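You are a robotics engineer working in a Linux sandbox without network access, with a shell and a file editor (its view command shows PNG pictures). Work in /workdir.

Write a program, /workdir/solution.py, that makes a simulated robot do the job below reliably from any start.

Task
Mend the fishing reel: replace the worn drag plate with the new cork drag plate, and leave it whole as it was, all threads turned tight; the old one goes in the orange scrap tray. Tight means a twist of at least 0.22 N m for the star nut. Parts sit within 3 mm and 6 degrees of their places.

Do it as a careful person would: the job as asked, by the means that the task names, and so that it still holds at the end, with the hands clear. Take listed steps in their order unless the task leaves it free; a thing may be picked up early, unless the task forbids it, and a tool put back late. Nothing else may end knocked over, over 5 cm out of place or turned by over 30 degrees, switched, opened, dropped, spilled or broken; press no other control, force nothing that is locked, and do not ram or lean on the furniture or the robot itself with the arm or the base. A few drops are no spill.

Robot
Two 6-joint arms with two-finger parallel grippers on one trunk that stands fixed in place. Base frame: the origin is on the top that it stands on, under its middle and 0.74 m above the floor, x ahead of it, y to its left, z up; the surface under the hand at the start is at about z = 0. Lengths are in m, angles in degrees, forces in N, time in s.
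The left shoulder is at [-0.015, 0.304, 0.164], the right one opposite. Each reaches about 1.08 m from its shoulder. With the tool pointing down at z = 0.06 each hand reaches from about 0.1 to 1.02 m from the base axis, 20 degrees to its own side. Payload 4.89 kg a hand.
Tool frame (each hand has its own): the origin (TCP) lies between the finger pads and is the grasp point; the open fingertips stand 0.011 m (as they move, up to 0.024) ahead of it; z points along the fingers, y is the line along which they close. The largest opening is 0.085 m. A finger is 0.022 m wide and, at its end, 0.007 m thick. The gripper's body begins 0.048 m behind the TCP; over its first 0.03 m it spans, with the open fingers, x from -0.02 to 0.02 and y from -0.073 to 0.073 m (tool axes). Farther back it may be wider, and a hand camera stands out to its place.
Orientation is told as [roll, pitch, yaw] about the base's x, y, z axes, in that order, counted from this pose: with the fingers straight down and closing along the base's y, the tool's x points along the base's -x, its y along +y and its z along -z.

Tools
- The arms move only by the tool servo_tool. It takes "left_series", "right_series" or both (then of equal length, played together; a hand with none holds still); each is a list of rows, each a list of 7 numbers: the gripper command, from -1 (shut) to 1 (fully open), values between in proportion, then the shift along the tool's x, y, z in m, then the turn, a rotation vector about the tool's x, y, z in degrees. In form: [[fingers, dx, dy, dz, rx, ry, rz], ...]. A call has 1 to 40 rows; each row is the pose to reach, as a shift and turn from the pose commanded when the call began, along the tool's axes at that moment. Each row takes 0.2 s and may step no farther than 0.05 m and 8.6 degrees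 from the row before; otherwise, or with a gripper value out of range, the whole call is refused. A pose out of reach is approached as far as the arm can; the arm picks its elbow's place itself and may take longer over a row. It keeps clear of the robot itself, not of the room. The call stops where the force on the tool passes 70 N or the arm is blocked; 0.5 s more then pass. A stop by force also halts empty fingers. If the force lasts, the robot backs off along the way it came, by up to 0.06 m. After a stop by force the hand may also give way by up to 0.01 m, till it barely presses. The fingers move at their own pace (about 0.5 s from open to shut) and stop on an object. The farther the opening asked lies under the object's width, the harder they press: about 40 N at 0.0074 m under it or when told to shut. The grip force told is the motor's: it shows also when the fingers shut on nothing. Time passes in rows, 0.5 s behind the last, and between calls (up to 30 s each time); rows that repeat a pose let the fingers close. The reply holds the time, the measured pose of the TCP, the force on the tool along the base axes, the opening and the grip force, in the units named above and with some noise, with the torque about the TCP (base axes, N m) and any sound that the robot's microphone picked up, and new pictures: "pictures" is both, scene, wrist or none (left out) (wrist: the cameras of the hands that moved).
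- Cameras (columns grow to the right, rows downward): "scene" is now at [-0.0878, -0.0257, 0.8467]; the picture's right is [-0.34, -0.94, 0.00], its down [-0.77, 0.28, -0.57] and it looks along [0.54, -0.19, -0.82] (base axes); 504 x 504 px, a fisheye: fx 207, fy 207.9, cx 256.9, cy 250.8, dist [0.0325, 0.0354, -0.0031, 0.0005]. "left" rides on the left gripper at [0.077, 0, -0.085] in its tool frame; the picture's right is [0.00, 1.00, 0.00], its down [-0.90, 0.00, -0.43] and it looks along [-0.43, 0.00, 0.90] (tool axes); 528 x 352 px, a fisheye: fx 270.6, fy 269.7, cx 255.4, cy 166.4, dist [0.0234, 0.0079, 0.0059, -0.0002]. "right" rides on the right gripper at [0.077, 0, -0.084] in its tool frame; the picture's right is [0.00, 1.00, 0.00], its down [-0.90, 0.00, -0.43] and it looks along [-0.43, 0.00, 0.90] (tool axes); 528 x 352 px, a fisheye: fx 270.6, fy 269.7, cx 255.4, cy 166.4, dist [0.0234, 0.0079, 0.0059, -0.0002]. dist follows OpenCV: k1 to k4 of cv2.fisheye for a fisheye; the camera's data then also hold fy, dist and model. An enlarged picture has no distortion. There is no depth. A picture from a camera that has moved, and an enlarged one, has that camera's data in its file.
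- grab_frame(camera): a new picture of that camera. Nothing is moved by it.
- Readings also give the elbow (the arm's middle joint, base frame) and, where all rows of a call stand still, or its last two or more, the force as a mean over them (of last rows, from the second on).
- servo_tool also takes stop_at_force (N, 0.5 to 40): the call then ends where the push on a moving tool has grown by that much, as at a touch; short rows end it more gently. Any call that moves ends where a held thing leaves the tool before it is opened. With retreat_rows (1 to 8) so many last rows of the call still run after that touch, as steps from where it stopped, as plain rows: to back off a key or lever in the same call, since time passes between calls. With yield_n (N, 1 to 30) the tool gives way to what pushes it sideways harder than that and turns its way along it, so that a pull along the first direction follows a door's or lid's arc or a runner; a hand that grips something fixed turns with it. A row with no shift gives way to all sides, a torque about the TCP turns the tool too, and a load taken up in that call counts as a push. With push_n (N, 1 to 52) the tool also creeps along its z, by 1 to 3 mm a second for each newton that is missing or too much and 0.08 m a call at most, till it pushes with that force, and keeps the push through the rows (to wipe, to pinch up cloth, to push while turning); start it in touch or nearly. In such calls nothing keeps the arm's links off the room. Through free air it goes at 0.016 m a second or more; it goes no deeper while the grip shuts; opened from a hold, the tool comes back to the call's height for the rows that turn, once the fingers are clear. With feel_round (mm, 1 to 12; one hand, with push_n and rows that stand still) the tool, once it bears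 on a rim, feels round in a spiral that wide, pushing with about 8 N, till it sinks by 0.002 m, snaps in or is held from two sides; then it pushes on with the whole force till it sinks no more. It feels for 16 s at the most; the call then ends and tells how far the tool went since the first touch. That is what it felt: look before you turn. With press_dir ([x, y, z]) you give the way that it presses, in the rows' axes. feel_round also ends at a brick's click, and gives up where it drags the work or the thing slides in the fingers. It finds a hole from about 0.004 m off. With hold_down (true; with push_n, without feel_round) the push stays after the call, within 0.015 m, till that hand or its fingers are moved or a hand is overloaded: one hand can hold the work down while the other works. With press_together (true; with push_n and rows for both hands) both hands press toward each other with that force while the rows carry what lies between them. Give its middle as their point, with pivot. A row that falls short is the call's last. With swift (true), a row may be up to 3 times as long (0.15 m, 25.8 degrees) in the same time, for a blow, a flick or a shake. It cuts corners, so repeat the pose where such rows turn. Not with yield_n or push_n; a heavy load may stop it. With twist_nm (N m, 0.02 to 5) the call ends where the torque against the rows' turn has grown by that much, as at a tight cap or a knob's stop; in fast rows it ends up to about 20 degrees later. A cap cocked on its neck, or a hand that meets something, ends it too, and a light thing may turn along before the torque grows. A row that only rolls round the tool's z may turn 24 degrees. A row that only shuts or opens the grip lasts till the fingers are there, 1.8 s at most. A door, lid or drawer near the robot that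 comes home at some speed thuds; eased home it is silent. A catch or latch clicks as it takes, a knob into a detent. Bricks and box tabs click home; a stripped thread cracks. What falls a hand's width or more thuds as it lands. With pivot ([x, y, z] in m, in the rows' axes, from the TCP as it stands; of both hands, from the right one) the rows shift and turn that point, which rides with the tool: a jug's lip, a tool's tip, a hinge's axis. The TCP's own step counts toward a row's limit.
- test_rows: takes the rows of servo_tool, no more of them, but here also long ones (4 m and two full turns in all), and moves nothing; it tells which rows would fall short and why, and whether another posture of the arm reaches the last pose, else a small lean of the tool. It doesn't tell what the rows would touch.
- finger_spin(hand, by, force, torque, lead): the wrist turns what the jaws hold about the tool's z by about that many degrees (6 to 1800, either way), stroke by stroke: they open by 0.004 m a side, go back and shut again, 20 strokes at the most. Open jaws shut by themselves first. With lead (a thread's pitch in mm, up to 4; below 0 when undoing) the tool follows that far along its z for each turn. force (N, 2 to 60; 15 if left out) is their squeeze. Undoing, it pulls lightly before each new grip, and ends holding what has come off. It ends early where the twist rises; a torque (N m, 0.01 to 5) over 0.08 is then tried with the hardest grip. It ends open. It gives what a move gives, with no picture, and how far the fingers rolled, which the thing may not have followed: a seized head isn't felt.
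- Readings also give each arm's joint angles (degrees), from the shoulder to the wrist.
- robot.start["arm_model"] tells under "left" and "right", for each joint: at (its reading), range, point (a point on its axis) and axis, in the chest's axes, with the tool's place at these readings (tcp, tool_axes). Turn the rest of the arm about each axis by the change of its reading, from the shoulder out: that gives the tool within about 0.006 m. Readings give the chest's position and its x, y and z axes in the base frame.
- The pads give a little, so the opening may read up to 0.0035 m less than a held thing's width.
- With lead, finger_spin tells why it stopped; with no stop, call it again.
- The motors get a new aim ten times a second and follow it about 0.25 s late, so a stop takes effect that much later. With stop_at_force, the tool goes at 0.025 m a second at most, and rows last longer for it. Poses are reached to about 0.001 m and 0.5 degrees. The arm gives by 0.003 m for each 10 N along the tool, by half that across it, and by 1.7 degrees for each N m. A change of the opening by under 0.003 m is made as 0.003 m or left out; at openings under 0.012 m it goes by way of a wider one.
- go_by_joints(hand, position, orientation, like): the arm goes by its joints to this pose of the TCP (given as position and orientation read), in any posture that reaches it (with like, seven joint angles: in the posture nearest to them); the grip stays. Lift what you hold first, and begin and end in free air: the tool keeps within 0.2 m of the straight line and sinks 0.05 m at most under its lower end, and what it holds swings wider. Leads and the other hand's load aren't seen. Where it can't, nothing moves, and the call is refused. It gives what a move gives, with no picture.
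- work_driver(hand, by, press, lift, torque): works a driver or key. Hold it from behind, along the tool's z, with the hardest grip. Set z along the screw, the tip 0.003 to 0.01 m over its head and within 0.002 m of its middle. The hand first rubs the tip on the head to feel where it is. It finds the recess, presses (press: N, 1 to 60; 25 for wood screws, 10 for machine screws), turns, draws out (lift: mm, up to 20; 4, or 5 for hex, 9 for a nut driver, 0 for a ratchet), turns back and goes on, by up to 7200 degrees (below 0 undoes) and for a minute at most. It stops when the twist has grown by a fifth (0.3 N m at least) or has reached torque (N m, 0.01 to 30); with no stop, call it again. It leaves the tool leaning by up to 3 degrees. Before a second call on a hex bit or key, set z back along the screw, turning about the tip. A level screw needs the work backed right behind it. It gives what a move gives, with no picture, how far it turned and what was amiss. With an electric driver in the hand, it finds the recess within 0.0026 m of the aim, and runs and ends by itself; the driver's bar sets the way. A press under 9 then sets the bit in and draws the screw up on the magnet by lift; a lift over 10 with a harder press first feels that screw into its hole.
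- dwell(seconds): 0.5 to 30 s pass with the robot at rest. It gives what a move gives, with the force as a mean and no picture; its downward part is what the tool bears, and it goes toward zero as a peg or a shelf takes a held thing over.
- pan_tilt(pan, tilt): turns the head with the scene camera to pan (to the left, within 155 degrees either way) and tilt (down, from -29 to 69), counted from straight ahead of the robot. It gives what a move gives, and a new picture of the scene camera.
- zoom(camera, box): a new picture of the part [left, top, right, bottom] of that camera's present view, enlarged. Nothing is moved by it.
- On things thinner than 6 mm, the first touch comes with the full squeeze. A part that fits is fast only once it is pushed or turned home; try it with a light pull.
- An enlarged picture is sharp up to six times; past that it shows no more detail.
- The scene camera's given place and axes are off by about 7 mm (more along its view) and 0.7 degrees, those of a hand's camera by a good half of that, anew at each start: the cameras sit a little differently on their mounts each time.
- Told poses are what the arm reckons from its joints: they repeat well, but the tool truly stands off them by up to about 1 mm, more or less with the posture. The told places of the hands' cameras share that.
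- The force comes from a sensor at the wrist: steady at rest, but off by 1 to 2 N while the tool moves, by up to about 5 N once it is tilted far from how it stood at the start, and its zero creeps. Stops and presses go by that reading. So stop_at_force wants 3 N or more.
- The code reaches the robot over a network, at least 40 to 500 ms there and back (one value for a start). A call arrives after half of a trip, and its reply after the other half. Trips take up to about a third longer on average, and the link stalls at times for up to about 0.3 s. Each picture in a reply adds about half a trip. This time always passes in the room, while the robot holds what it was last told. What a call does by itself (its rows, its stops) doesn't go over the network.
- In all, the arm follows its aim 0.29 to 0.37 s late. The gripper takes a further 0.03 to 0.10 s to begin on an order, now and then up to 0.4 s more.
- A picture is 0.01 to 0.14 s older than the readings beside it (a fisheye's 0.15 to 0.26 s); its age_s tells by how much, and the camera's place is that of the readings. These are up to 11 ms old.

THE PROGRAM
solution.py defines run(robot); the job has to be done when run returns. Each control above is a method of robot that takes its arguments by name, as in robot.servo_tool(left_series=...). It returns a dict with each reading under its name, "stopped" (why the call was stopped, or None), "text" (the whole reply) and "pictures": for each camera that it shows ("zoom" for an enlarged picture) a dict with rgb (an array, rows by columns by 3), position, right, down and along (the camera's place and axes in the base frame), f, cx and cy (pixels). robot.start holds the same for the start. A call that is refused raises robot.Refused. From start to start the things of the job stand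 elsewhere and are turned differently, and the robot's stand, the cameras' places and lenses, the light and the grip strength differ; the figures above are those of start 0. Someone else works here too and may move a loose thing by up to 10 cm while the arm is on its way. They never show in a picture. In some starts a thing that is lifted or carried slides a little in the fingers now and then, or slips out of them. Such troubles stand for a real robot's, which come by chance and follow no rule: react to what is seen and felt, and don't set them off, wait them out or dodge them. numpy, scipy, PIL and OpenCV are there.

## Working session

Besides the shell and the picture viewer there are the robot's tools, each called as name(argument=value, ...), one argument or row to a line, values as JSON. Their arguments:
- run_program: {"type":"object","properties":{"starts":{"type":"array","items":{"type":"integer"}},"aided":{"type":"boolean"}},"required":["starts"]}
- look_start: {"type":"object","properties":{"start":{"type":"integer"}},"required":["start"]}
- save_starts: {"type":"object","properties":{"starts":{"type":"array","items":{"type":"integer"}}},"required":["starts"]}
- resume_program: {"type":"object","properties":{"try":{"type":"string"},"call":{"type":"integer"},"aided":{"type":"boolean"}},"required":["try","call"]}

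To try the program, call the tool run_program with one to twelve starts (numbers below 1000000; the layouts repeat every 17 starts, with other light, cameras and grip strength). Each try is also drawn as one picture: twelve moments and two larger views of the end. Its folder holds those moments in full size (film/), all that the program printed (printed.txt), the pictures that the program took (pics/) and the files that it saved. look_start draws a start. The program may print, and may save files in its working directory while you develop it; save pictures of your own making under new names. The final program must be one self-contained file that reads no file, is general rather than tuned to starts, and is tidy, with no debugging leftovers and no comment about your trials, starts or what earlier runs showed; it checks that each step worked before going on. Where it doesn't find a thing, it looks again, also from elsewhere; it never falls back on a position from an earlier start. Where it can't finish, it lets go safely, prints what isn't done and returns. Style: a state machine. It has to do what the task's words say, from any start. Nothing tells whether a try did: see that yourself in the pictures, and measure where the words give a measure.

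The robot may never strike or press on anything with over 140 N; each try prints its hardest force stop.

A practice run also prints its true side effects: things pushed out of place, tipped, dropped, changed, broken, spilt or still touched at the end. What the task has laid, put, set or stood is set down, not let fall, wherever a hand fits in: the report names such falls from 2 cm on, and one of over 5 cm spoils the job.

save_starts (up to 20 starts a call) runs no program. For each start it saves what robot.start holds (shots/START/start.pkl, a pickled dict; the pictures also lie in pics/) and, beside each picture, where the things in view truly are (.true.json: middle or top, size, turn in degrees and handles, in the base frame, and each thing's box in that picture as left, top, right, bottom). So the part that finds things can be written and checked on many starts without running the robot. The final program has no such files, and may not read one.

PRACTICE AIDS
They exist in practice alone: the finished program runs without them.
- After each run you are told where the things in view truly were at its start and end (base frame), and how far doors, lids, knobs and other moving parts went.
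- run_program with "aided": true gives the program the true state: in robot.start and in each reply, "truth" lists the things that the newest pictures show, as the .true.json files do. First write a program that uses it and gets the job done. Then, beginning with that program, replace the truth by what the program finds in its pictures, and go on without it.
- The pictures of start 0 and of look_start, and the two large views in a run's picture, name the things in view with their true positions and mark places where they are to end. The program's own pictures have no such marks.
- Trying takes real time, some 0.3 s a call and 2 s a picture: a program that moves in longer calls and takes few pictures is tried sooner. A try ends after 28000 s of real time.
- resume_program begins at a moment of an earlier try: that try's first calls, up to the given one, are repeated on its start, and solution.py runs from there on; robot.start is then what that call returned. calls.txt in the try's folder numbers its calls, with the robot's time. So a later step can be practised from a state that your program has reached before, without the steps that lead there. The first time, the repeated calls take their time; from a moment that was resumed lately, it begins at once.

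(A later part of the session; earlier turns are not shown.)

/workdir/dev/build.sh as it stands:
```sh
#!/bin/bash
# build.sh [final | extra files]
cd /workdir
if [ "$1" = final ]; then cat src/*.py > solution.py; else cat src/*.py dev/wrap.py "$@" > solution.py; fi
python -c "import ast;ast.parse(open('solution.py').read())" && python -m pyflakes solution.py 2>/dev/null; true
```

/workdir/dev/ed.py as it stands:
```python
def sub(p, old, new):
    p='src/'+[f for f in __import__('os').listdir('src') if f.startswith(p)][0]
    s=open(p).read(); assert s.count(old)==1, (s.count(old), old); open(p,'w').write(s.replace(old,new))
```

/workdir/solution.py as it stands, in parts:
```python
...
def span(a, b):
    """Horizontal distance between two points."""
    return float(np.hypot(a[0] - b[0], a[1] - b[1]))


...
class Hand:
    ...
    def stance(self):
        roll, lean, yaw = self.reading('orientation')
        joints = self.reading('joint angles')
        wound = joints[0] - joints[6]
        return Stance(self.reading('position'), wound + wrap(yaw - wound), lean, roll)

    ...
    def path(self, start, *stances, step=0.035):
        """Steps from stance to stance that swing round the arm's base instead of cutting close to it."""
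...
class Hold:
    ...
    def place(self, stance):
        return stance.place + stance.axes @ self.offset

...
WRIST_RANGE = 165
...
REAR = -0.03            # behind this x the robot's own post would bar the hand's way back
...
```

```bash
cd /workdir; sed -n '/== fetch cork/,/== put_on cork/p' runs/046_start456014/log.txt | cut -c1-200 | awk '/ test /{n++; if(n<=3||n%15==0)print; next} {print}' | head -24; python - <<'EOF'
import glob,re
out=[]
for f in glob.glob('runs/04[3-7]*/log.txt')+glob.glob('runs/03[89]*/log.txt'):
    n=0
    for l in open(f):
        if '  test ' in l[:14]: n+=1
        else:
            if n>=6: out.append((n,f[5:-8],l.split()[2] if len(l.split())>2 else l))
            n=0
print(sorted(out,reverse=True)[:12])
EOF
```

```text
== fetch cork plate call 129
130   test right hand would fall short: row 20, 21 (row 20: the arm would meet the robot's body; short by 0.006 m and 0.0 degrees; no clear posture reaches the l
131   test right hand would fall short: row 22, 23 (row 22: the arm would meet the robot's body; short by 0.006 m and 0.0 degrees; no clear posture reaches the l
132   test right hand would fall short: row 26, 27 (row 26: the arm would meet the robot's body; short by 0.006 m and 0.0 degrees; no clear posture reaches the l
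144   test right hand would fall short: row 26, 27 (row 26: the arm would meet the robot's body; short by 0.006 m and 0.0 degrees; no clear posture reaches the l
159   test right hand would fall short: row 26, 27 (row 26: the arm would meet the robot's body; short by 0.006 m and 0.0 degrees; no clear posture reaches the l
174   test right hand would fall short: row 31, 32 (row 31: the arm would meet the robot's body; short by 0.006 m and 0.0 degrees; no clear posture reaches the l
189   test right hand would fall short: row 28, 29 (row 28: the arm would meet the robot's body; short by 0.006 m and 0.0 degrees; no clear posture reaches the l
191 296.0 fetch/approach/travel/go 13  [260.4 -249.0 52.6] [0.0, 15.0, 14.9] F [-0.5, -0.6, 0.9] T [0.15, -0.09, 0.0] w69.9 f0 j-4  
   see15 fetch/look_again/see_lying/see cork plate OK [254.5 -244.9 0.0] off [4.0 6.9 0.0] edge [0.8 0.7] col 1.00 yaw 0.0
== fetch cork plate call 192
194 298.9 fetch/approach/travel/go 3  [254.4 -245.0 52.2] [0.2, 0.0, 14.9] F [-0.1, 0.6, 1.1] T [-0.07, 0.0, -0.01] w69.9 f0 j-4  
   see16 fetch/look_again/see_lying/see cork plate OK [254.4 -244.9 0.0] off [-0.1 0.0 0.0] edge [0.81 0.67] col 1.00 yaw 0.0
197 301.4 fetch/pick_up/grip/settle 0  [254.4 -245.0 52.2] [0.1, 0.1, 14.9] F [-0.1, 0.6, 1.1] T [-0.05, 0.0, -0.01] w69.9 f0 j-4  
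198 304.2 fetch/pick_up/grip/probe 9 {'stop_at_force': 8.0} [254.3 -244.8 21.9] [0.1, 0.1, 15.0] F [-0.4, 0.5, 1.4] T [-0.04, -0.06, -0.01] w69.9 f0 j-4  
199 306.3 fetch/pick_up/grip/shut/set_fingers 1  [254.5 -244.7 22.1] [0.2, 0.1, 15.0] F [-0.9, 0.6, 2.3] T [-0.02, -0.05, 0.02] w52.1 f37 j-4  
200 309.1 fetch/pick_up/withdraw/probe 9 {'stop_at_force': 12.0} [254.3 -245.2 51.6] [0.2, 0.1, 15.0] F [-0.3, 0.5, 0.5] T [-0.04, -0.05, -0.03] w52.1 f36 j-4  
   see17 fetch/check_hold/see cork plate OK [254.1 -245.1 29.7] off [-0.0 0.0 0.2] edge [0.7  0.57] col 1.00 yaw 0.0
== put_on cork plate call 201
[(60, '046_start456014', 'fetch/approach/travel/go'), (21, '046_start456017', 'fetch/approach/travel/go'), (21, '045_start23010', 'fetch/approach/travel/go'), (9, '045_start23004', 'recover/search/examine/viewpoints/face/travel/go'), (6, '047_start2', 'fetch/approach/travel/go'), (6, '046_start456020', 'fetch/approach/travel/go'), (6, '046_start456015', 'fetch/approach/travel/go'), (6, '045_start23012', 'fetch/approach/travel/go'), (6, '045_start23008', 'fetch/approach/travel/go'), (6, '044_start8111', 'fetch/approach/travel/go'), (6, '044_start8108', 'fetch/approach/travel/go'), (6, '044_start8104', 'fetch/approach/travel/go')]
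```

```bash
cd /workdir && python - <<'EOF'
import sys; sys.path.insert(0,'dev')
from ed import sub
sub('f_', '''            in_range = abs(winding) <= WRIST_RANGE and span(wrist, hand.base) > 0.245 and stance.place[0] > REAR
''', '''            stretch = span(wrist, hand.base)
            in_range = abs(winding) <= WRIST_RANGE and stretch > 0.245 and stance.place[0] > REAR
''')
sub('f_', '''                crowding = 150 * max(0.015 - gap, 0) + 3 * (gap < 0.003)
''', '''                crowding = 150 * max(0.015 - gap, 0) + 3 * (gap < 0.003) + 3 * (stretch < 0.265)
''')
EOF
dev/build.sh final; awk 'length>120' solution.py; python -m pyflakes solution.py; grep -c "" solution.py; grep -n "LOG\|_trail\|open(\|truth\|start [0-9]" solution.py; cp -r src dev/src_v6; python -c "print([s%17 for s in range(90003,90015)])"
```

```text
1674
[5, 6, 7, 8, 9, 10, 11, 12, 13, 14, 15, 16]
python3.13: No module named pyflakes
```

run_program(
  starts=[90003,90004,90005,90006,90007,90008,90009,90010,90011,90012,90013,90014],
)

```text
start 90003: the program ran to its end; ended at 440 s after 243 calls; force stops 0; side effects: none; picture: runs/048_start90003/film.png
truly, at the start (base frame, m): new cork drag plate middle [0.209, -0.178, 0.005], turned 154.0 degrees; reel spool middle [0.18, -0.102, 0.072], turned -45.0 degrees; brass collar middle [0.18, -0.102, 0.097], turned -45.0 degrees; star nut middle [0.18, -0.102, 0.109], turned -45.0 degrees; scrap top [0.332, -0.334, 0.004], turned -157.0 degrees; reel leaflet middle [0.362, 0.034, 0.133], turned -50.0 degrees; orange scrap tray middle [0.332, -0.334, 0.01], turned -157.0 degrees; blue fishing line spool middle [0.742, -0.191, 0.011], turned -45.0 degrees
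truly, at the end (base frame, m): new cork drag plate middle [0.181, -0.103, 0.045], turned 169.0 degrees; reel spool middle [0.18, -0.102, 0.072], turned -45.0 degrees; brass collar middle [0.18, -0.102, 0.097], turned -45.0 degrees; star nut middle [0.18, -0.102, 0.109], turned 177.0 degrees; worn drag plate middle [0.333, -0.335, 0.009], turned -60.0 degrees; scrap top [0.332, -0.334, 0.004], turned -157.0 degrees; reel leaflet middle [0.362, 0.034, 0.133], turned -50.0 degrees; orange scrap tray middle [0.332, -0.334, 0.01], turned -157.0 degrees
Done: the cork plate is in, the star nut is tight and the worn plate lies in the tray.

start 90004: the program ran to its end; ended at 423 s after 241 calls; force stops 0; side effects: none; picture: runs/048_start90004/film.png
truly, at the start (base frame, m): new cork drag plate middle [0.255, -0.245, 0.005], turned -8.0 degrees; reel spool middle [0.305, -0.1, 0.072], turned -90.0 degrees; brass collar middle [0.305, -0.1, 0.097], turned -90.0 degrees; star nut middle [0.305, -0.1, 0.109], turned -90.0 degrees; scrap top [0.425, -0.449, 0.004], turned -85.0 degrees; reel leaflet middle [0.616, -0.103, 0.133], turned -103.0 degrees; blue fishing line spool middle [0.64, -0.56, 0.011], turned -90.0 degrees; orange scrap tray middle [0.425, -0.449, 0.01], turned -85.0 degrees
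truly, at the end (base frame, m): new cork drag plate middle [0.305, -0.1, 0.045], turned 6.0 degrees; reel spool middle [0.305, -0.1, 0.072], turned -90.0 degrees; brass collar middle [0.305, -0.101, 0.097], turned -90.0 degrees; star nut middle [0.305, -0.1, 0.109], turned 108.0 degrees; worn drag plate middle [0.425, -0.45, 0.009], turned -150.0 degrees; scrap top [0.425, -0.449, 0.004], turned -85.0 degrees; reel leaflet middle [0.616, -0.103, 0.133], turned -103.0 degrees
Done: the cork plate is in, the star nut is tight and the worn plate lies in the tray.

start 90005: the program ran to its end; ended at 490 s after 272 calls; force stops 0; side effects: none; picture: runs/048_start90005/film.png
truly, at the start (base frame, m): new cork drag plate middle [0.182, -0.325, 0.005], turned 142.0 degrees; reel spool middle [0.251, -0.173, 0.072], turned -45.0 degrees; brass collar middle [0.251, -0.173, 0.097], turned -45.0 degrees; star nut middle [0.251, -0.173, 0.109], turned -45.0 degrees; scrap top [0.461, -0.292, 0.004], turned -129.0 degrees; reel leaflet middle [0.529, -0.001, 0.133], turned -43.0 degrees; orange scrap tray middle [0.461, -0.292, 0.01], turned -129.0 degrees
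truly, at the end (base frame, m): new cork drag plate middle [0.251, -0.174, 0.045], turned -159.0 degrees; reel spool middle [0.251, -0.173, 0.072], turned -45.0 degrees; brass collar middle [0.251, -0.173, 0.097], turned -45.0 degrees; star nut middle [0.251, -0.173, 0.109], turned 153.0 degrees; worn drag plate middle [0.463, -0.293, 0.009], turned -76.0 degrees; scrap top [0.461, -0.292, 0.004], turned -129.0 degrees; orange scrap tray middle [0.461, -0.292, 0.01], turned -129.0 degrees; reel leaflet middle [0.529, -0.001, 0.133], turned -43.0 degrees
Done: the cork plate is in, the star nut is tight and the worn plate lies in the tray.

start 90006: the program ran to its end; ended at 466 s after 241 calls; force stops 0; side effects: none; picture: runs/048_start90006/film.png
truly, at the start (base frame, m): new cork drag plate middle [0.091, -0.048, 0.005], turned -162.0 degrees; reel spool middle [0.18, -0.102, 0.072], turned -45.0 degrees; brass collar middle [0.18, -0.102, 0.097], turned -45.0 degrees; star nut middle [0.18, -0.102, 0.109], turned -45.0 degrees; scrap top [0.262, -0.331, 0.004], turned 47.0 degrees; reel leaflet middle [0.308, 0.075, 0.133], turned -36.0 degrees; blue fishing line spool middle [0.742, -0.191, 0.011], turned -45.0 degrees
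truly, at the end (base frame, m): reel spool middle [0.181, -0.102, 0.072], turned -45.0 degrees; brass collar middle [0.181, -0.102, 0.097], turned -32.0 degrees; star nut middle [0.18, -0.102, 0.109], turned -179.0 degrees; worn drag plate middle [0.262, -0.331, 0.009], turned -148.0 degrees; scrap top [0.262, -0.331, 0.004], turned 47.0 degrees; reel leaflet middle [0.308, 0.075, 0.133], turned -36.0 degrees; orange scrap tray middle [0.262, -0.331, 0.01], turned 47.0 degrees
Done: the cork plate is in, the star nut is tight and the worn plate lies in the tray.

start 90007: the program ran to its end; ended at 473 s after 272 calls; force stops 0; side effects: none; picture: runs/048_start90007/film.png
truly, at the start (base frame, m): new cork drag plate middle [0.239, -0.23, 0.005], turned -173.0 degrees; reel spool middle [0.305, -0.15, 0.072], turned -90.0 degrees; brass collar middle [0.305, -0.15, 0.097], turned -90.0 degrees; star nut middle [0.305, -0.15, 0.109], turned -90.0 degrees; scrap top [0.37, -0.412, 0.004], turned -152.0 degrees; reel leaflet middle [0.639, -0.18, 0.133], turned -89.0 degrees; blue fishing line spool middle [0.64, -0.61, 0.011], turned -90.0 degrees
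truly, at the end (base frame, m): new cork drag plate middle [0.305, -0.15, 0.045], turned -159.0 degrees; reel spool middle [0.305, -0.15, 0.072], turned -90.0 degrees; brass collar middle [0.305, -0.15, 0.097], turned -90.0 degrees; star nut middle [0.305, -0.15, 0.109], turned 88.0 degrees; worn drag plate middle [0.37, -0.414, 0.009], turned -135.0 degrees; scrap top [0.37, -0.412, 0.004], turned -152.0 degrees; reel leaflet middle [0.639, -0.18, 0.133], turned -89.0 degrees; orange scrap tray middle [0.37, -0.412, 0.01], turned -152.0 degrees
Done: the cork plate is in, the star nut is tight and the worn plate lies in the tray.

start 90008: the program ran to its end; ended at 497 s after 264 calls; force stops 0; side effects: none; picture: runs/048_start90008/film.png
truly, at the start (base frame, m): new cork drag plate middle [0.355, -0.026, 0.005], turned 111.0 degrees; reel spool middle [0.305, -0.15, 0.072], turned -90.0 degrees; brass collar middle [0.305, -0.15, 0.097], turned -90.0 degrees; star nut middle [0.305, -0.15, 0.109], turned -90.0 degrees; scrap top [0.251, -0.287, 0.004], turned 172.0 degrees; reel leaflet middle [0.588, -0.167, 0.133], turned -99.0 degrees; orange scrap tray middle [0.251, -0.287, 0.01], turned 172.0 degrees; blue fishing line spool middle [0.64, -0.61, 0.011], turned -90.0 degrees
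truly, at the end (base frame, m): new cork drag plate middle [0.305, -0.15, 0.045], turned 101.0 degrees; reel spool middle [0.305, -0.15, 0.072], turned -90.0 degrees; brass collar middle [0.305, -0.15, 0.097], turned -89.0 degrees; star nut middle [0.305, -0.15, 0.109], turned 90.0 degrees; worn drag plate middle [0.252, -0.288, 0.009], turned -121.0 degrees; scrap top [0.251, -0.287, 0.004], turned 172.0 degrees; orange scrap tray middle [0.251, -0.287, 0.01], turned 172.0 degrees; reel leaflet middle [0.588, -0.167, 0.133], turned -99.0 degrees
Done: the cork plate is in, the star nut is tight and the worn plate lies in the tray.

start 90009: the program ran to its end; ended at 453 s after 244 calls; force stops 0; side effects: none; picture: runs/048_start90009/film.png
truly, at the start (base frame, m): new cork drag plate middle [0.166, -0.28, 0.005], turned 26.0 degrees; reel spool middle [0.251, -0.173, 0.072], turned -45.0 degrees; brass collar middle [0.251, -0.173, 0.097], turned -45.0 degrees; star nut middle [0.251, -0.173, 0.109], turned -45.0 degrees; scrap top [0.245, -0.386, 0.004], turned 151.0 degrees; reel leaflet middle [0.508, 0.049, 0.133], turned -48.0 degrees; orange scrap tray middle [0.245, -0.386, 0.01], turned 151.0 degrees
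truly, at the end (base frame, m): new cork drag plate middle [0.251, -0.174, 0.045], turned 26.0 degrees; reel spool middle [0.251, -0.173, 0.072], turned -45.0 degrees; brass collar middle [0.251, -0.173, 0.097], turned -45.0 degrees; star nut middle [0.251, -0.173, 0.109], turned 150.0 degrees; worn drag plate middle [0.245, -0.386, 0.009], turned -104.0 degrees; scrap top [0.245, -0.386, 0.004], turned 151.0 degrees; orange scrap tray middle [0.245, -0.386, 0.01], turned 151.0 degrees; reel leaflet middle [0.508, 0.049, 0.133], turned -48.0 degrees
Done: the cork plate is in, the star nut is tight and the worn plate lies in the tray.

start 90010: the program ran to its end; ended at 464 s after 266 calls; force stops 0; side effects: none; picture: runs/048_start90010/film.png
truly, at the start (base frame, m): new cork drag plate middle [0.13, -0.276, 0.005], turned 10.0 degrees; reel spool middle [0.305, -0.15, 0.072], turned -90.0 degrees; brass collar middle [0.305, -0.15, 0.097], turned -90.0 degrees; star nut middle [0.305, -0.15, 0.109], turned -90.0 degrees; scrap top [0.321, -0.354, 0.004], turned -94.0 degrees; reel leaflet middle [0.617, -0.034, 0.133], turned -95.0 degrees; orange scrap tray middle [0.321, -0.354, 0.01], turned -94.0 degrees; blue fishing line spool middle [0.64, -0.61, 0.011], turned -90.0 degrees
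truly, at the end (base frame, m): new cork drag plate middle [0.304, -0.15, 0.045], turned 10.0 degrees; reel spool middle [0.305, -0.15, 0.072], turned -90.0 degrees; brass collar middle [0.305, -0.151, 0.097], turned -90.0 degrees; star nut middle [0.305, -0.15, 0.109], turned -148.0 degrees; worn drag plate middle [0.321, -0.354, 0.009], turned -135.0 degrees; scrap top [0.321, -0.354, 0.004], turned -94.0 degrees; orange scrap tray middle [0.321, -0.354, 0.01], turned -94.0 degrees; reel leaflet middle [0.617, -0.034, 0.133], turned -95.0 degrees
Done: the cork plate is in, the star nut is tight and the worn plate lies in the tray.

start 90011: the program ran to its end; ended at 445 s after 268 calls; force stops 0; side effects: none; picture: runs/048_start90011/film.png
truly, at the start (base frame, m): new cork drag plate middle [0.282, -0.245, 0.005], turned -86.0 degrees; reel spool middle [0.305, -0.15, 0.072], turned -90.0 degrees; brass collar middle [0.305, -0.15, 0.097], turned -90.0 degrees; star nut middle [0.305, -0.15, 0.109], turned -90.0 degrees; scrap top [0.118, -0.213, 0.004], turned -27.0 degrees; blue fishing line spool middle [0.64, -0.61, 0.011], turned -90.0 degrees; reel leaflet middle [0.647, -0.122, 0.133], turned -85.0 degrees
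truly, at the end (base frame, m): new cork drag plate middle [0.305, -0.15, 0.045], turned -71.0 degrees; reel spool middle [0.306, -0.15, 0.072], turned -90.0 degrees; brass collar middle [0.305, -0.15, 0.097], turned -80.0 degrees; star nut middle [0.305, -0.15, 0.109], turned 94.0 degrees; worn drag plate middle [0.119, -0.214, 0.009], turned -120.0 degrees; scrap top [0.118, -0.213, 0.004], turned -27.0 degrees; orange scrap tray middle [0.118, -0.213, 0.01], turned -27.0 degrees; reel leaflet middle [0.647, -0.122, 0.133], turned -85.0 degrees
Done: the cork plate is in, the star nut is tight and the worn plate lies in the tray.

start 90012: the program ran to its end; ended at 444 s after 242 calls; force stops 0; side effects: none; picture: runs/048_start90012/film.png
truly, at the start (base frame, m): new cork drag plate middle [0.101, -0.207, 0.005], turned -109.0 degrees; reel spool middle [0.18, -0.102, 0.072], turned -45.0 degrees; brass collar middle [0.18, -0.102, 0.097], turned -45.0 degrees; star nut middle [0.18, -0.102, 0.109], turned -45.0 degrees; scrap top [0.311, -0.188, 0.004], turned 113.0 degrees; reel leaflet middle [0.363, 0.068, 0.133], turned -44.0 degrees
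truly, at the end (base frame, m): new cork drag plate middle [0.18, -0.102, 0.045], turned -108.0 degrees; reel spool middle [0.181, -0.102, 0.072], turned -45.0 degrees; brass collar middle [0.181, -0.103, 0.097], turned -45.0 degrees; star nut middle [0.18, -0.102, 0.109], turned 177.0 degrees; worn drag plate middle [0.313, -0.188, 0.009], turned -60.0 degrees; scrap top [0.311, -0.188, 0.004], turned 113.0 degrees; reel leaflet middle [0.363, 0.068, 0.133], turned -44.0 degrees; orange scrap tray middle [0.311, -0.188, 0.01], turned 113.0 degrees
Done: the cork plate is in, the star nut is tight and the worn plate lies in the tray.

start 90013: the program ran to its end; ended at 415 s after 243 calls; force stops 0; side effects: none; picture: runs/048_start90013/film.png
truly, at the start (base frame, m): new cork drag plate middle [0.374, -0.213, 0.005], turned -74.0 degrees; reel spool middle [0.18, -0.102, 0.072], turned -45.0 degrees; brass collar middle [0.18, -0.102, 0.097], turned -45.0 degrees; star nut middle [0.18, -0.102, 0.109], turned -45.0 degrees; scrap top [0.218, -0.322, 0.004], turned 0.0 degrees; reel leaflet middle [0.421, -0.029, 0.133], turned -47.0 degrees
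truly, at the end (base frame, m): new cork drag plate middle [0.18, -0.103, 0.045], turned -42.0 degrees; reel spool middle [0.18, -0.102, 0.072], turned -45.0 degrees; brass collar middle [0.181, -0.103, 0.097], turned -44.0 degrees; star nut middle [0.18, -0.102, 0.109], turned -175.0 degrees; worn drag plate middle [0.219, -0.323, 0.009], turned -74.0 degrees; scrap top [0.218, -0.322, 0.004], turned 0.0 degrees; reel leaflet middle [0.421, -0.029, 0.133], turned -47.0 degrees; orange scrap tray middle [0.218, -0.322, 0.01], turned 0.0 degrees
Done: the cork plate is in, the star nut is tight and the worn plate lies in the tray.

start 90014: the program ran to its end; ended at 459 s after 242 calls; force stops 0; side effects: none; picture: runs/048_start90014/film.png
truly, at the start (base frame, m): new cork drag plate middle [0.199, -0.337, 0.005], turned -119.0 degrees; reel spool middle [0.305, -0.15, 0.072], turned -90.0 degrees; brass collar middle [0.305, -0.15, 0.097], turned -90.0 degrees; star nut middle [0.305, -0.15, 0.109], turned -90.0 degrees; scrap top [0.332, -0.506, 0.004], turned -86.0 degrees; orange scrap tray middle [0.332, -0.506, 0.01], turned -86.0 degrees; reel leaflet middle [0.577, -0.243, 0.133], turned -103.0 degrees
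truly, at the end (base frame, m): new cork drag plate middle [0.305, -0.15, 0.045], turned -88.0 degrees; reel spool middle [0.306, -0.15, 0.072], turned -90.0 degrees; brass collar middle [0.305, -0.15, 0.097], turned -90.0 degrees; star nut middle [0.305, -0.15, 0.109], turned 90.0 degrees; worn drag plate middle [0.331, -0.507, 0.009], turned -179.0 degrees; scrap top [0.332, -0.506, 0.004], turned -86.0 degrees; reel leaflet middle [0.577, -0.243, 0.133], turned -103.0 degrees
Done: the cork plate is in, the star nut is tight and the worn plate lies in the tray.
```

```bash
cd /workdir && wc -l solution.py && ls runs | tail -20 && cat dev/build.sh
```

```text
1674 solution.py
046_start456020
046_start456021
046_start456022
046_start456023
046_start456024
047_start13
047_start2
047_start8
048_start90003
048_start90004
048_start90005
048_start90006
048_start90007
048_start90008
048_start90009
048_start90010
048_start90011
048_start90012
048_start90013
048_start90014
#!/bin/bash
# build.sh [final | extra files]
cd /workdir
if [ "$1" = final ]; then cat src/*.py > solution.py; else cat src/*.py dev/wrap.py "$@" > solution.py; fi
python -c "import ast;ast.parse(open('solution.py').read())" && python -m pyflakes solution.py 2>/dev/null; true
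```

```bash
cd /workdir && for d in runs/048_*; do echo $d $(wc -l < $d/calls.txt) "printed: $(cat $d/printed.txt | head -5 | tr '\n' '|')"; done; ls runs/048_start90005* | head -20; sed -n 1,40p runs/048_start90005*/calls.txt
```

```text
runs/048_start90003 243 printed: Done: the cork plate is in, the star nut is tight and the worn plate lies in the tray.|
runs/048_start90004 241 printed: Done: the cork plate is in, the star nut is tight and the worn plate lies in the tray.|
runs/048_start90005 272 printed: Done: the cork plate is in, the star nut is tight and the worn plate lies in the tray.|
runs/048_start90006 241 printed: Done: the cork plate is in, the star nut is tight and the worn plate lies in the tray.|
runs/048_start90007 272 printed: Done: the cork plate is in, the star nut is tight and the worn plate lies in the tray.|
runs/048_start90008 264 printed: Done: the cork plate is in, the star nut is tight and the worn plate lies in the tray.|
runs/048_start90009 244 printed: Done: the cork plate is in, the star nut is tight and the worn plate lies in the tray.|
runs/048_start90010 266 printed: Done: the cork plate is in, the star nut is tight and the worn plate lies in the tray.|
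runs/048_start90011 268 printed: Done: the cork plate is in, the star nut is tight and the worn plate lies in the tray.|
runs/048_start90012 242 printed: Done: the cork plate is in, the star nut is tight and the worn plate lies in the tray.|
runs/048_start90013 243 printed: Done: the cork plate is in, the star nut is tight and the worn plate lies in the tray.|
runs/048_start90014 242 printed: Done: the cork plate is in, the star nut is tight and the worn plate lies in the tray.|
calls.txt
film
film.png
pics
printed.txt
solution.py
1 3.5 s servo_tool
2 4.7 s pan_tilt
3 5.0 s zoom
4 7.7 s servo_tool
5 7.9 s grab_frame
6 10.4 s servo_tool
7 10.7 s grab_frame
8 15.9 s zoom
9 16.3 s test_rows
10 18.3 s servo_tool
11 19.5 s dwell
12 19.7 s zoom
13 20.0 s test_rows
14 24.1 s servo_tool
15 25.3 s dwell
16 25.5 s zoom
17 25.8 s test_rows
18 30.5 s servo_tool
19 31.7 s dwell
20 32.0 s zoom
21 32.3 s test_rows
22 37.0 s servo_tool
23 38.1 s dwell
24 38.3 s zoom
25 48.9 s servo_tool
26 49.1 s test_rows
27 56.6 s servo_tool
28 56.8 s zoom
29 58.0 s go_by_joints
30 60.7 s servo_tool
31 62.7 s servo_tool
32 66.3 s servo_tool
33 67.6 s servo_tool
34 71.3 s servo_tool
35 72.4 s go_by_joints
36 74.6 s servo_tool
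37 78.3 s servo_tool
38 79.6 s servo_tool
39 83.2 s servo_tool
40 84.3 s go_by_joints
```

```bash
cd /workdir && cmp solution.py runs/048_start90003/solution.py && echo same; python - <<'E'
import difflib
def seq(n):
    return [l.split() for l in open(f'runs/048_start{n}/calls.txt')]
ref=seq(90004)
for n in (90005,90007,90008,90010,90011):
    s=seq(n)
    sm=difflib.SequenceMatcher(None,[r[-1] for r in ref],[r[-1] for r in s],autojunk=False)
    print(n)
    for op,a,b,c,d in sm.get_opcodes():
        if op!='equal' and (d-c)-(b-a)>=3:
            print('  ',op,'ref',a,b,'this',c+1,d,'t',s[c][1],s[d-1][1],' '.join(r[-1][:5] for r in s[c:d]))
E
ls runs/048_start90005/pics | head -80; cat src/*.py | grep -n "^class \|^def \|    def " | head -200
```

```text
same
90005
   insert ref 130 130 this 131 162 t 241.5 280.5 test_ test_ test_ test_ test_ test_ servo zoom servo test_ servo grab_ test_ servo grab_ test_ servo grab_ test_ servo zoom test_ servo zoom test_ servo zoom zoom test_ test_ test_ test_
90007
   insert ref 154 154 this 155 174 t 256.8 276.7 servo servo test_ servo grab_ test_ servo grab_ test_ servo grab_ test_ servo zoom test_ servo zoom test_ servo zoom
   insert ref 159 159 this 180 189 t 309.3 319.8 servo servo servo zoom test_ servo zoom go_by servo zoom
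90008
   insert ref 132 132 this 133 155 t 254.5 288.5 servo test_ servo grab_ test_ servo grab_ test_ servo grab_ test_ servo zoom test_ servo zoom test_ servo zoom zoom test_ servo zoom
90010
   insert ref 130 130 this 131 133 t 222.4 222.8 test_ test_ test_
   insert ref 181 181 this 185 207 t 294.1 334.6 test_ servo zoom servo test_ servo grab_ test_ servo grab_ test_ servo grab_ test_ servo zoom test_ servo zoom test_ servo zoom zoom
90011
   insert ref 188 188 this 189 216 t 291.3 335.7 servo servo test_ servo grab_ test_ servo grab_ test_ servo grab_ test_ servo zoom test_ servo zoom test_ servo zoom zoom test_ servo zoom go_by servo servo servo
000_left.json
000_left.png
000_right.json
000_right.png
000_scene.json
000_scene.png
002_scene.json
002_scene.png
003_zoom.json
003_zoom.png
005_right.json
005_right.png
008_right.json
008_right.png
009_zoom.json
009_zoom.png
014_zoom.json
014_zoom.png
019_zoom.json
019_zoom.png
024_zoom.json
024_zoom.png
029_zoom.json
029_zoom.png
035_zoom.json
035_zoom.png
093_zoom.json
093_zoom.png
100_zoom.json
100_zoom.png
104_zoom.json
104_zoom.png
110_zoom.json
110_zoom.png
117_zoom.json
117_zoom.png
121_zoom.json
121_zoom.png
127_zoom.json
127_zoom.png
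134_zoom.json
134_zoom.png
137_right.json
137_right.png
142_zoom.json
142_zoom.png
148_zoom.json
148_zoom.png
154_zoom.json
154_zoom.png
157_right.json
157_right.png
167_zoom.json
167_zoom.png
171_right.json
171_right.png
175_right.json
175_right.png
178_right.json
178_right.png
181_zoom.json
181_zoom.png
184_zoom.json
184_zoom.png
188_zoom.json
188_zoom.png
189_zoom.json
189_zoom.png
195_zoom.json
195_zoom.png
197_zoom.json
197_zoom.png
202_zoom.json
202_zoom.png
205_zoom.json
205_zoom.png
211_zoom.json
211_zoom.png
215_zoom.json
215_zoom.png
20:def heading(angle):
26:def bearing(vector):
30:def wrap(angle, period=360):
34:def unit(vector):
38:def at_height(point, z):
42:def span(a, b):
47:def turned(*angles, order='xyz'):
52:class Pose:
60:    def axes(self):
63:    def points(self, own):
67:    def overturned(self, height):
73:class Stance:
84:    def axes(self):
87:    def moved(self, by):
90:    def at(self, z):
93:    def near(self, other, distance, angle):
101:def fingertip(opening):
108:def drum(radius, bottom, top, middle=0.0):
114:def nut_arm(angle):
122:class Part:
138:    def turn(self, angle):
185:class View:
188:    def __init__(self, picture, place=None, axes=None):
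194:    def image(self):
197:    def project(self, points):
208:    def sample(self, image, points):
213:    def colours(self, points):
216:    def pixel_size(self, point):
219:    def box(self, point, radius):
227:def flat_grid(middle, half, step):
233:def has_colour(rgb, *names):
240:def edge_strength(view, rings, places, blur):
253:def fit_rings(view, rings, guess, freedoms):
275:def colour_share(view, part, place):
282:def part_yaw(view, part, place):
301:def speckle(view, place):
311:def see_part(view, part, guess, freedoms):
325:def blobs(mask, grid, least, most):
333:def colour_blobs(view, colour, z, least, most):
339:def match_dots(view, guess, reach):
344:    def brightness(radius):
356:def find_reel(views):
368:def find_tray(view):
376:def find_leaflet(views):
380:    def border(inset):
401:def bare_table(views):
408:def fit_depth(hand, shots, reel):
410:    def match(depth):
417:def fit_mount(hand, shots, reel):
437:    def misses(values):
450:def part_mask(rgb, part):
454:def shrunk(image, side):
458:def edge_field(image, faint):
465:class Patch:
468:    def __init__(self, view, part, middle, reach, step):
482:    def pixels(self, points):
487:    def drawing(self, pose):
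502:    def match(self, pose):
511:def match_part(views, part, middle, reach, step, turns):
528:def nearby_turns(part, pose, angle):
536:def dotted_underside(views, pose):
538:    def facing(view):
546:def locate(views, part, middle, reach):
568:def highest_rest(points, reel):
573:def likely_places(views, part, near, reel):
594:class Slipped(Exception):
598:class Bumped(Exception):
602:class Stuck(Exception):
606:class Hand:
609:    def __init__(self, robot, side):
619:    def reading(self, name):
623:    def stance(self):
630:    def opening(self):
634:    def winding(self):
637:    def arm_bearing(self, point):
641:    def balls(self, stance, opening):
656:    def view(self, picture, stance):
661:    def look(self):
664:    def look_at(self, point, radius):
670:    def series(self, path):
680:    def play(self, path, **options):
696:    def path(self, start, *stances, step=0.035):
698:        def polar(s):
710:    def reaches(self, *stances):
717:    def go(self, *stances):
723:    def settle(self, stance):
735:    def probe(self, shift, force):
740:    def feel_for_hole(self):
744:    def spin(self, angle, step=22.0, pitch=PITCH, **options):
750:    def rest(self):
753:    def set_fingers(self, opening):
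765:def block(middle, yaw, half_length, half_width, top):
770:def column(middle, radius, top, bottom=0):
774:def part_solids(part, pose):
783:def reel_solids(reel):
792:def tray_solids(tray):
799:def leaflet_solids(leaflet):
805:def spacing(balls, solids):
814:def clearance(balls, solids):
820:def rise_needed(balls, solids):
827:def lowest(balls):
831:def arch(heights):
843:class Hold:
852:    def axes(self):
855:    def place(self, stance):
858:    def upright(self, place, yaw):
863:    def at(self, pose):
870:    def overturned(self):
874:    def balls(self, stance):
882:def plan_hold(part, yaw, lean):
892:def plan_holds(part, leans, yaws=None):
896:def rim_hold(yaw, roll):
903:def rescue_holds(part):
923:class Cell:
926:    def __init__(self, robot):
938:    def seat(self, part):
941:    def held_place(self):
944:    def parts(self, without=None):
948:    def fixtures(self):
953:    def solids(self, without=None):
957:    def out_of_bounds(self, balls):
962:    def in_tray(self, place, margin=0.0):
966:    def free_spots(self, part):
978:    def balls(self, stance):
983:    def routes(self, goal):
1002:    def travel(self, stances, above=0.0, behind=0.0, wound=None, toward=None):
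1031:    def wide_views(self):
1034:    def map_table(self):
1042:    def face(self, point, distance, way=Z):
1052:    def viewpoints(self, point, distance):
1054:        def openness(way):
1065:    def see(self, part, guess, freedoms):
1070:    def see_lying(self, part, place):
1074:    def see_on_spindle(self, part):
1078:    def feel_hold(self):
1082:    def check_hold(self):
1092:    def examine(self, part, point):
1097:    def ruled_out(self, part, place):
1106:    def candidates(self, views, part, near):
1109:    def search(self, part, near):
1132:    def measure_tray(self):
1151:class Job(Cell):
1154:    def __init__(self, robot):
1166:    def run(self):
1181:    def setback(self, why, weight=1):
1186:    def arrive(self, stances, **options):
1192:    def rise(self):
1197:    def survey(self):
1216:    def calibrate(self):
1235:    def decide(self):
1250:    def release(self, spare=SPARE):
1254:    def approach(self, poses, holds, **options):
1256:        def worth_trying(hold, pose):
1265:    def grip(self, hold, pose):
1277:    def pick_up(self, hold, pose):
1287:    def withdraw(self):
1290:    def let_go(self, why):
1296:    def shut(self, hold, place):
1305:    def grip_on_spindle(self, wound=None):
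1325:    def regrip_nut(self, z, sense):
1334:    def turn_nut(self, sense, **options):
1340:    def unscrew(self):
1352:    def start_thread(self):
1368:    def screw(self):
1389:    def tighten(self):
1405:    def take_off(self):
1410:    def draw_off(self):
1419:    def lift_off(self):
1431:    def set_down(self, spot):
1453:    def look_again(self):
1460:    def same_way_round(self, pose, yaw):
1463:    def park(self):
1476:    def scrap(self):
1491:    def fetch(self):
1517:    def on_wrong_face(self):
1525:    def turn_over(self):
1537:    def put_on(self):
1555:    def slide_down(self):
1575:    def check_seat(self):
1581:    def judge_seat(self, pose):
1591:    def recover(self):
1618:    def rescue(self):
1634:    def back_off(self):
1645:    def finish(self):
1655:    def give_up(self, trouble):
1673:def run(robot):
```

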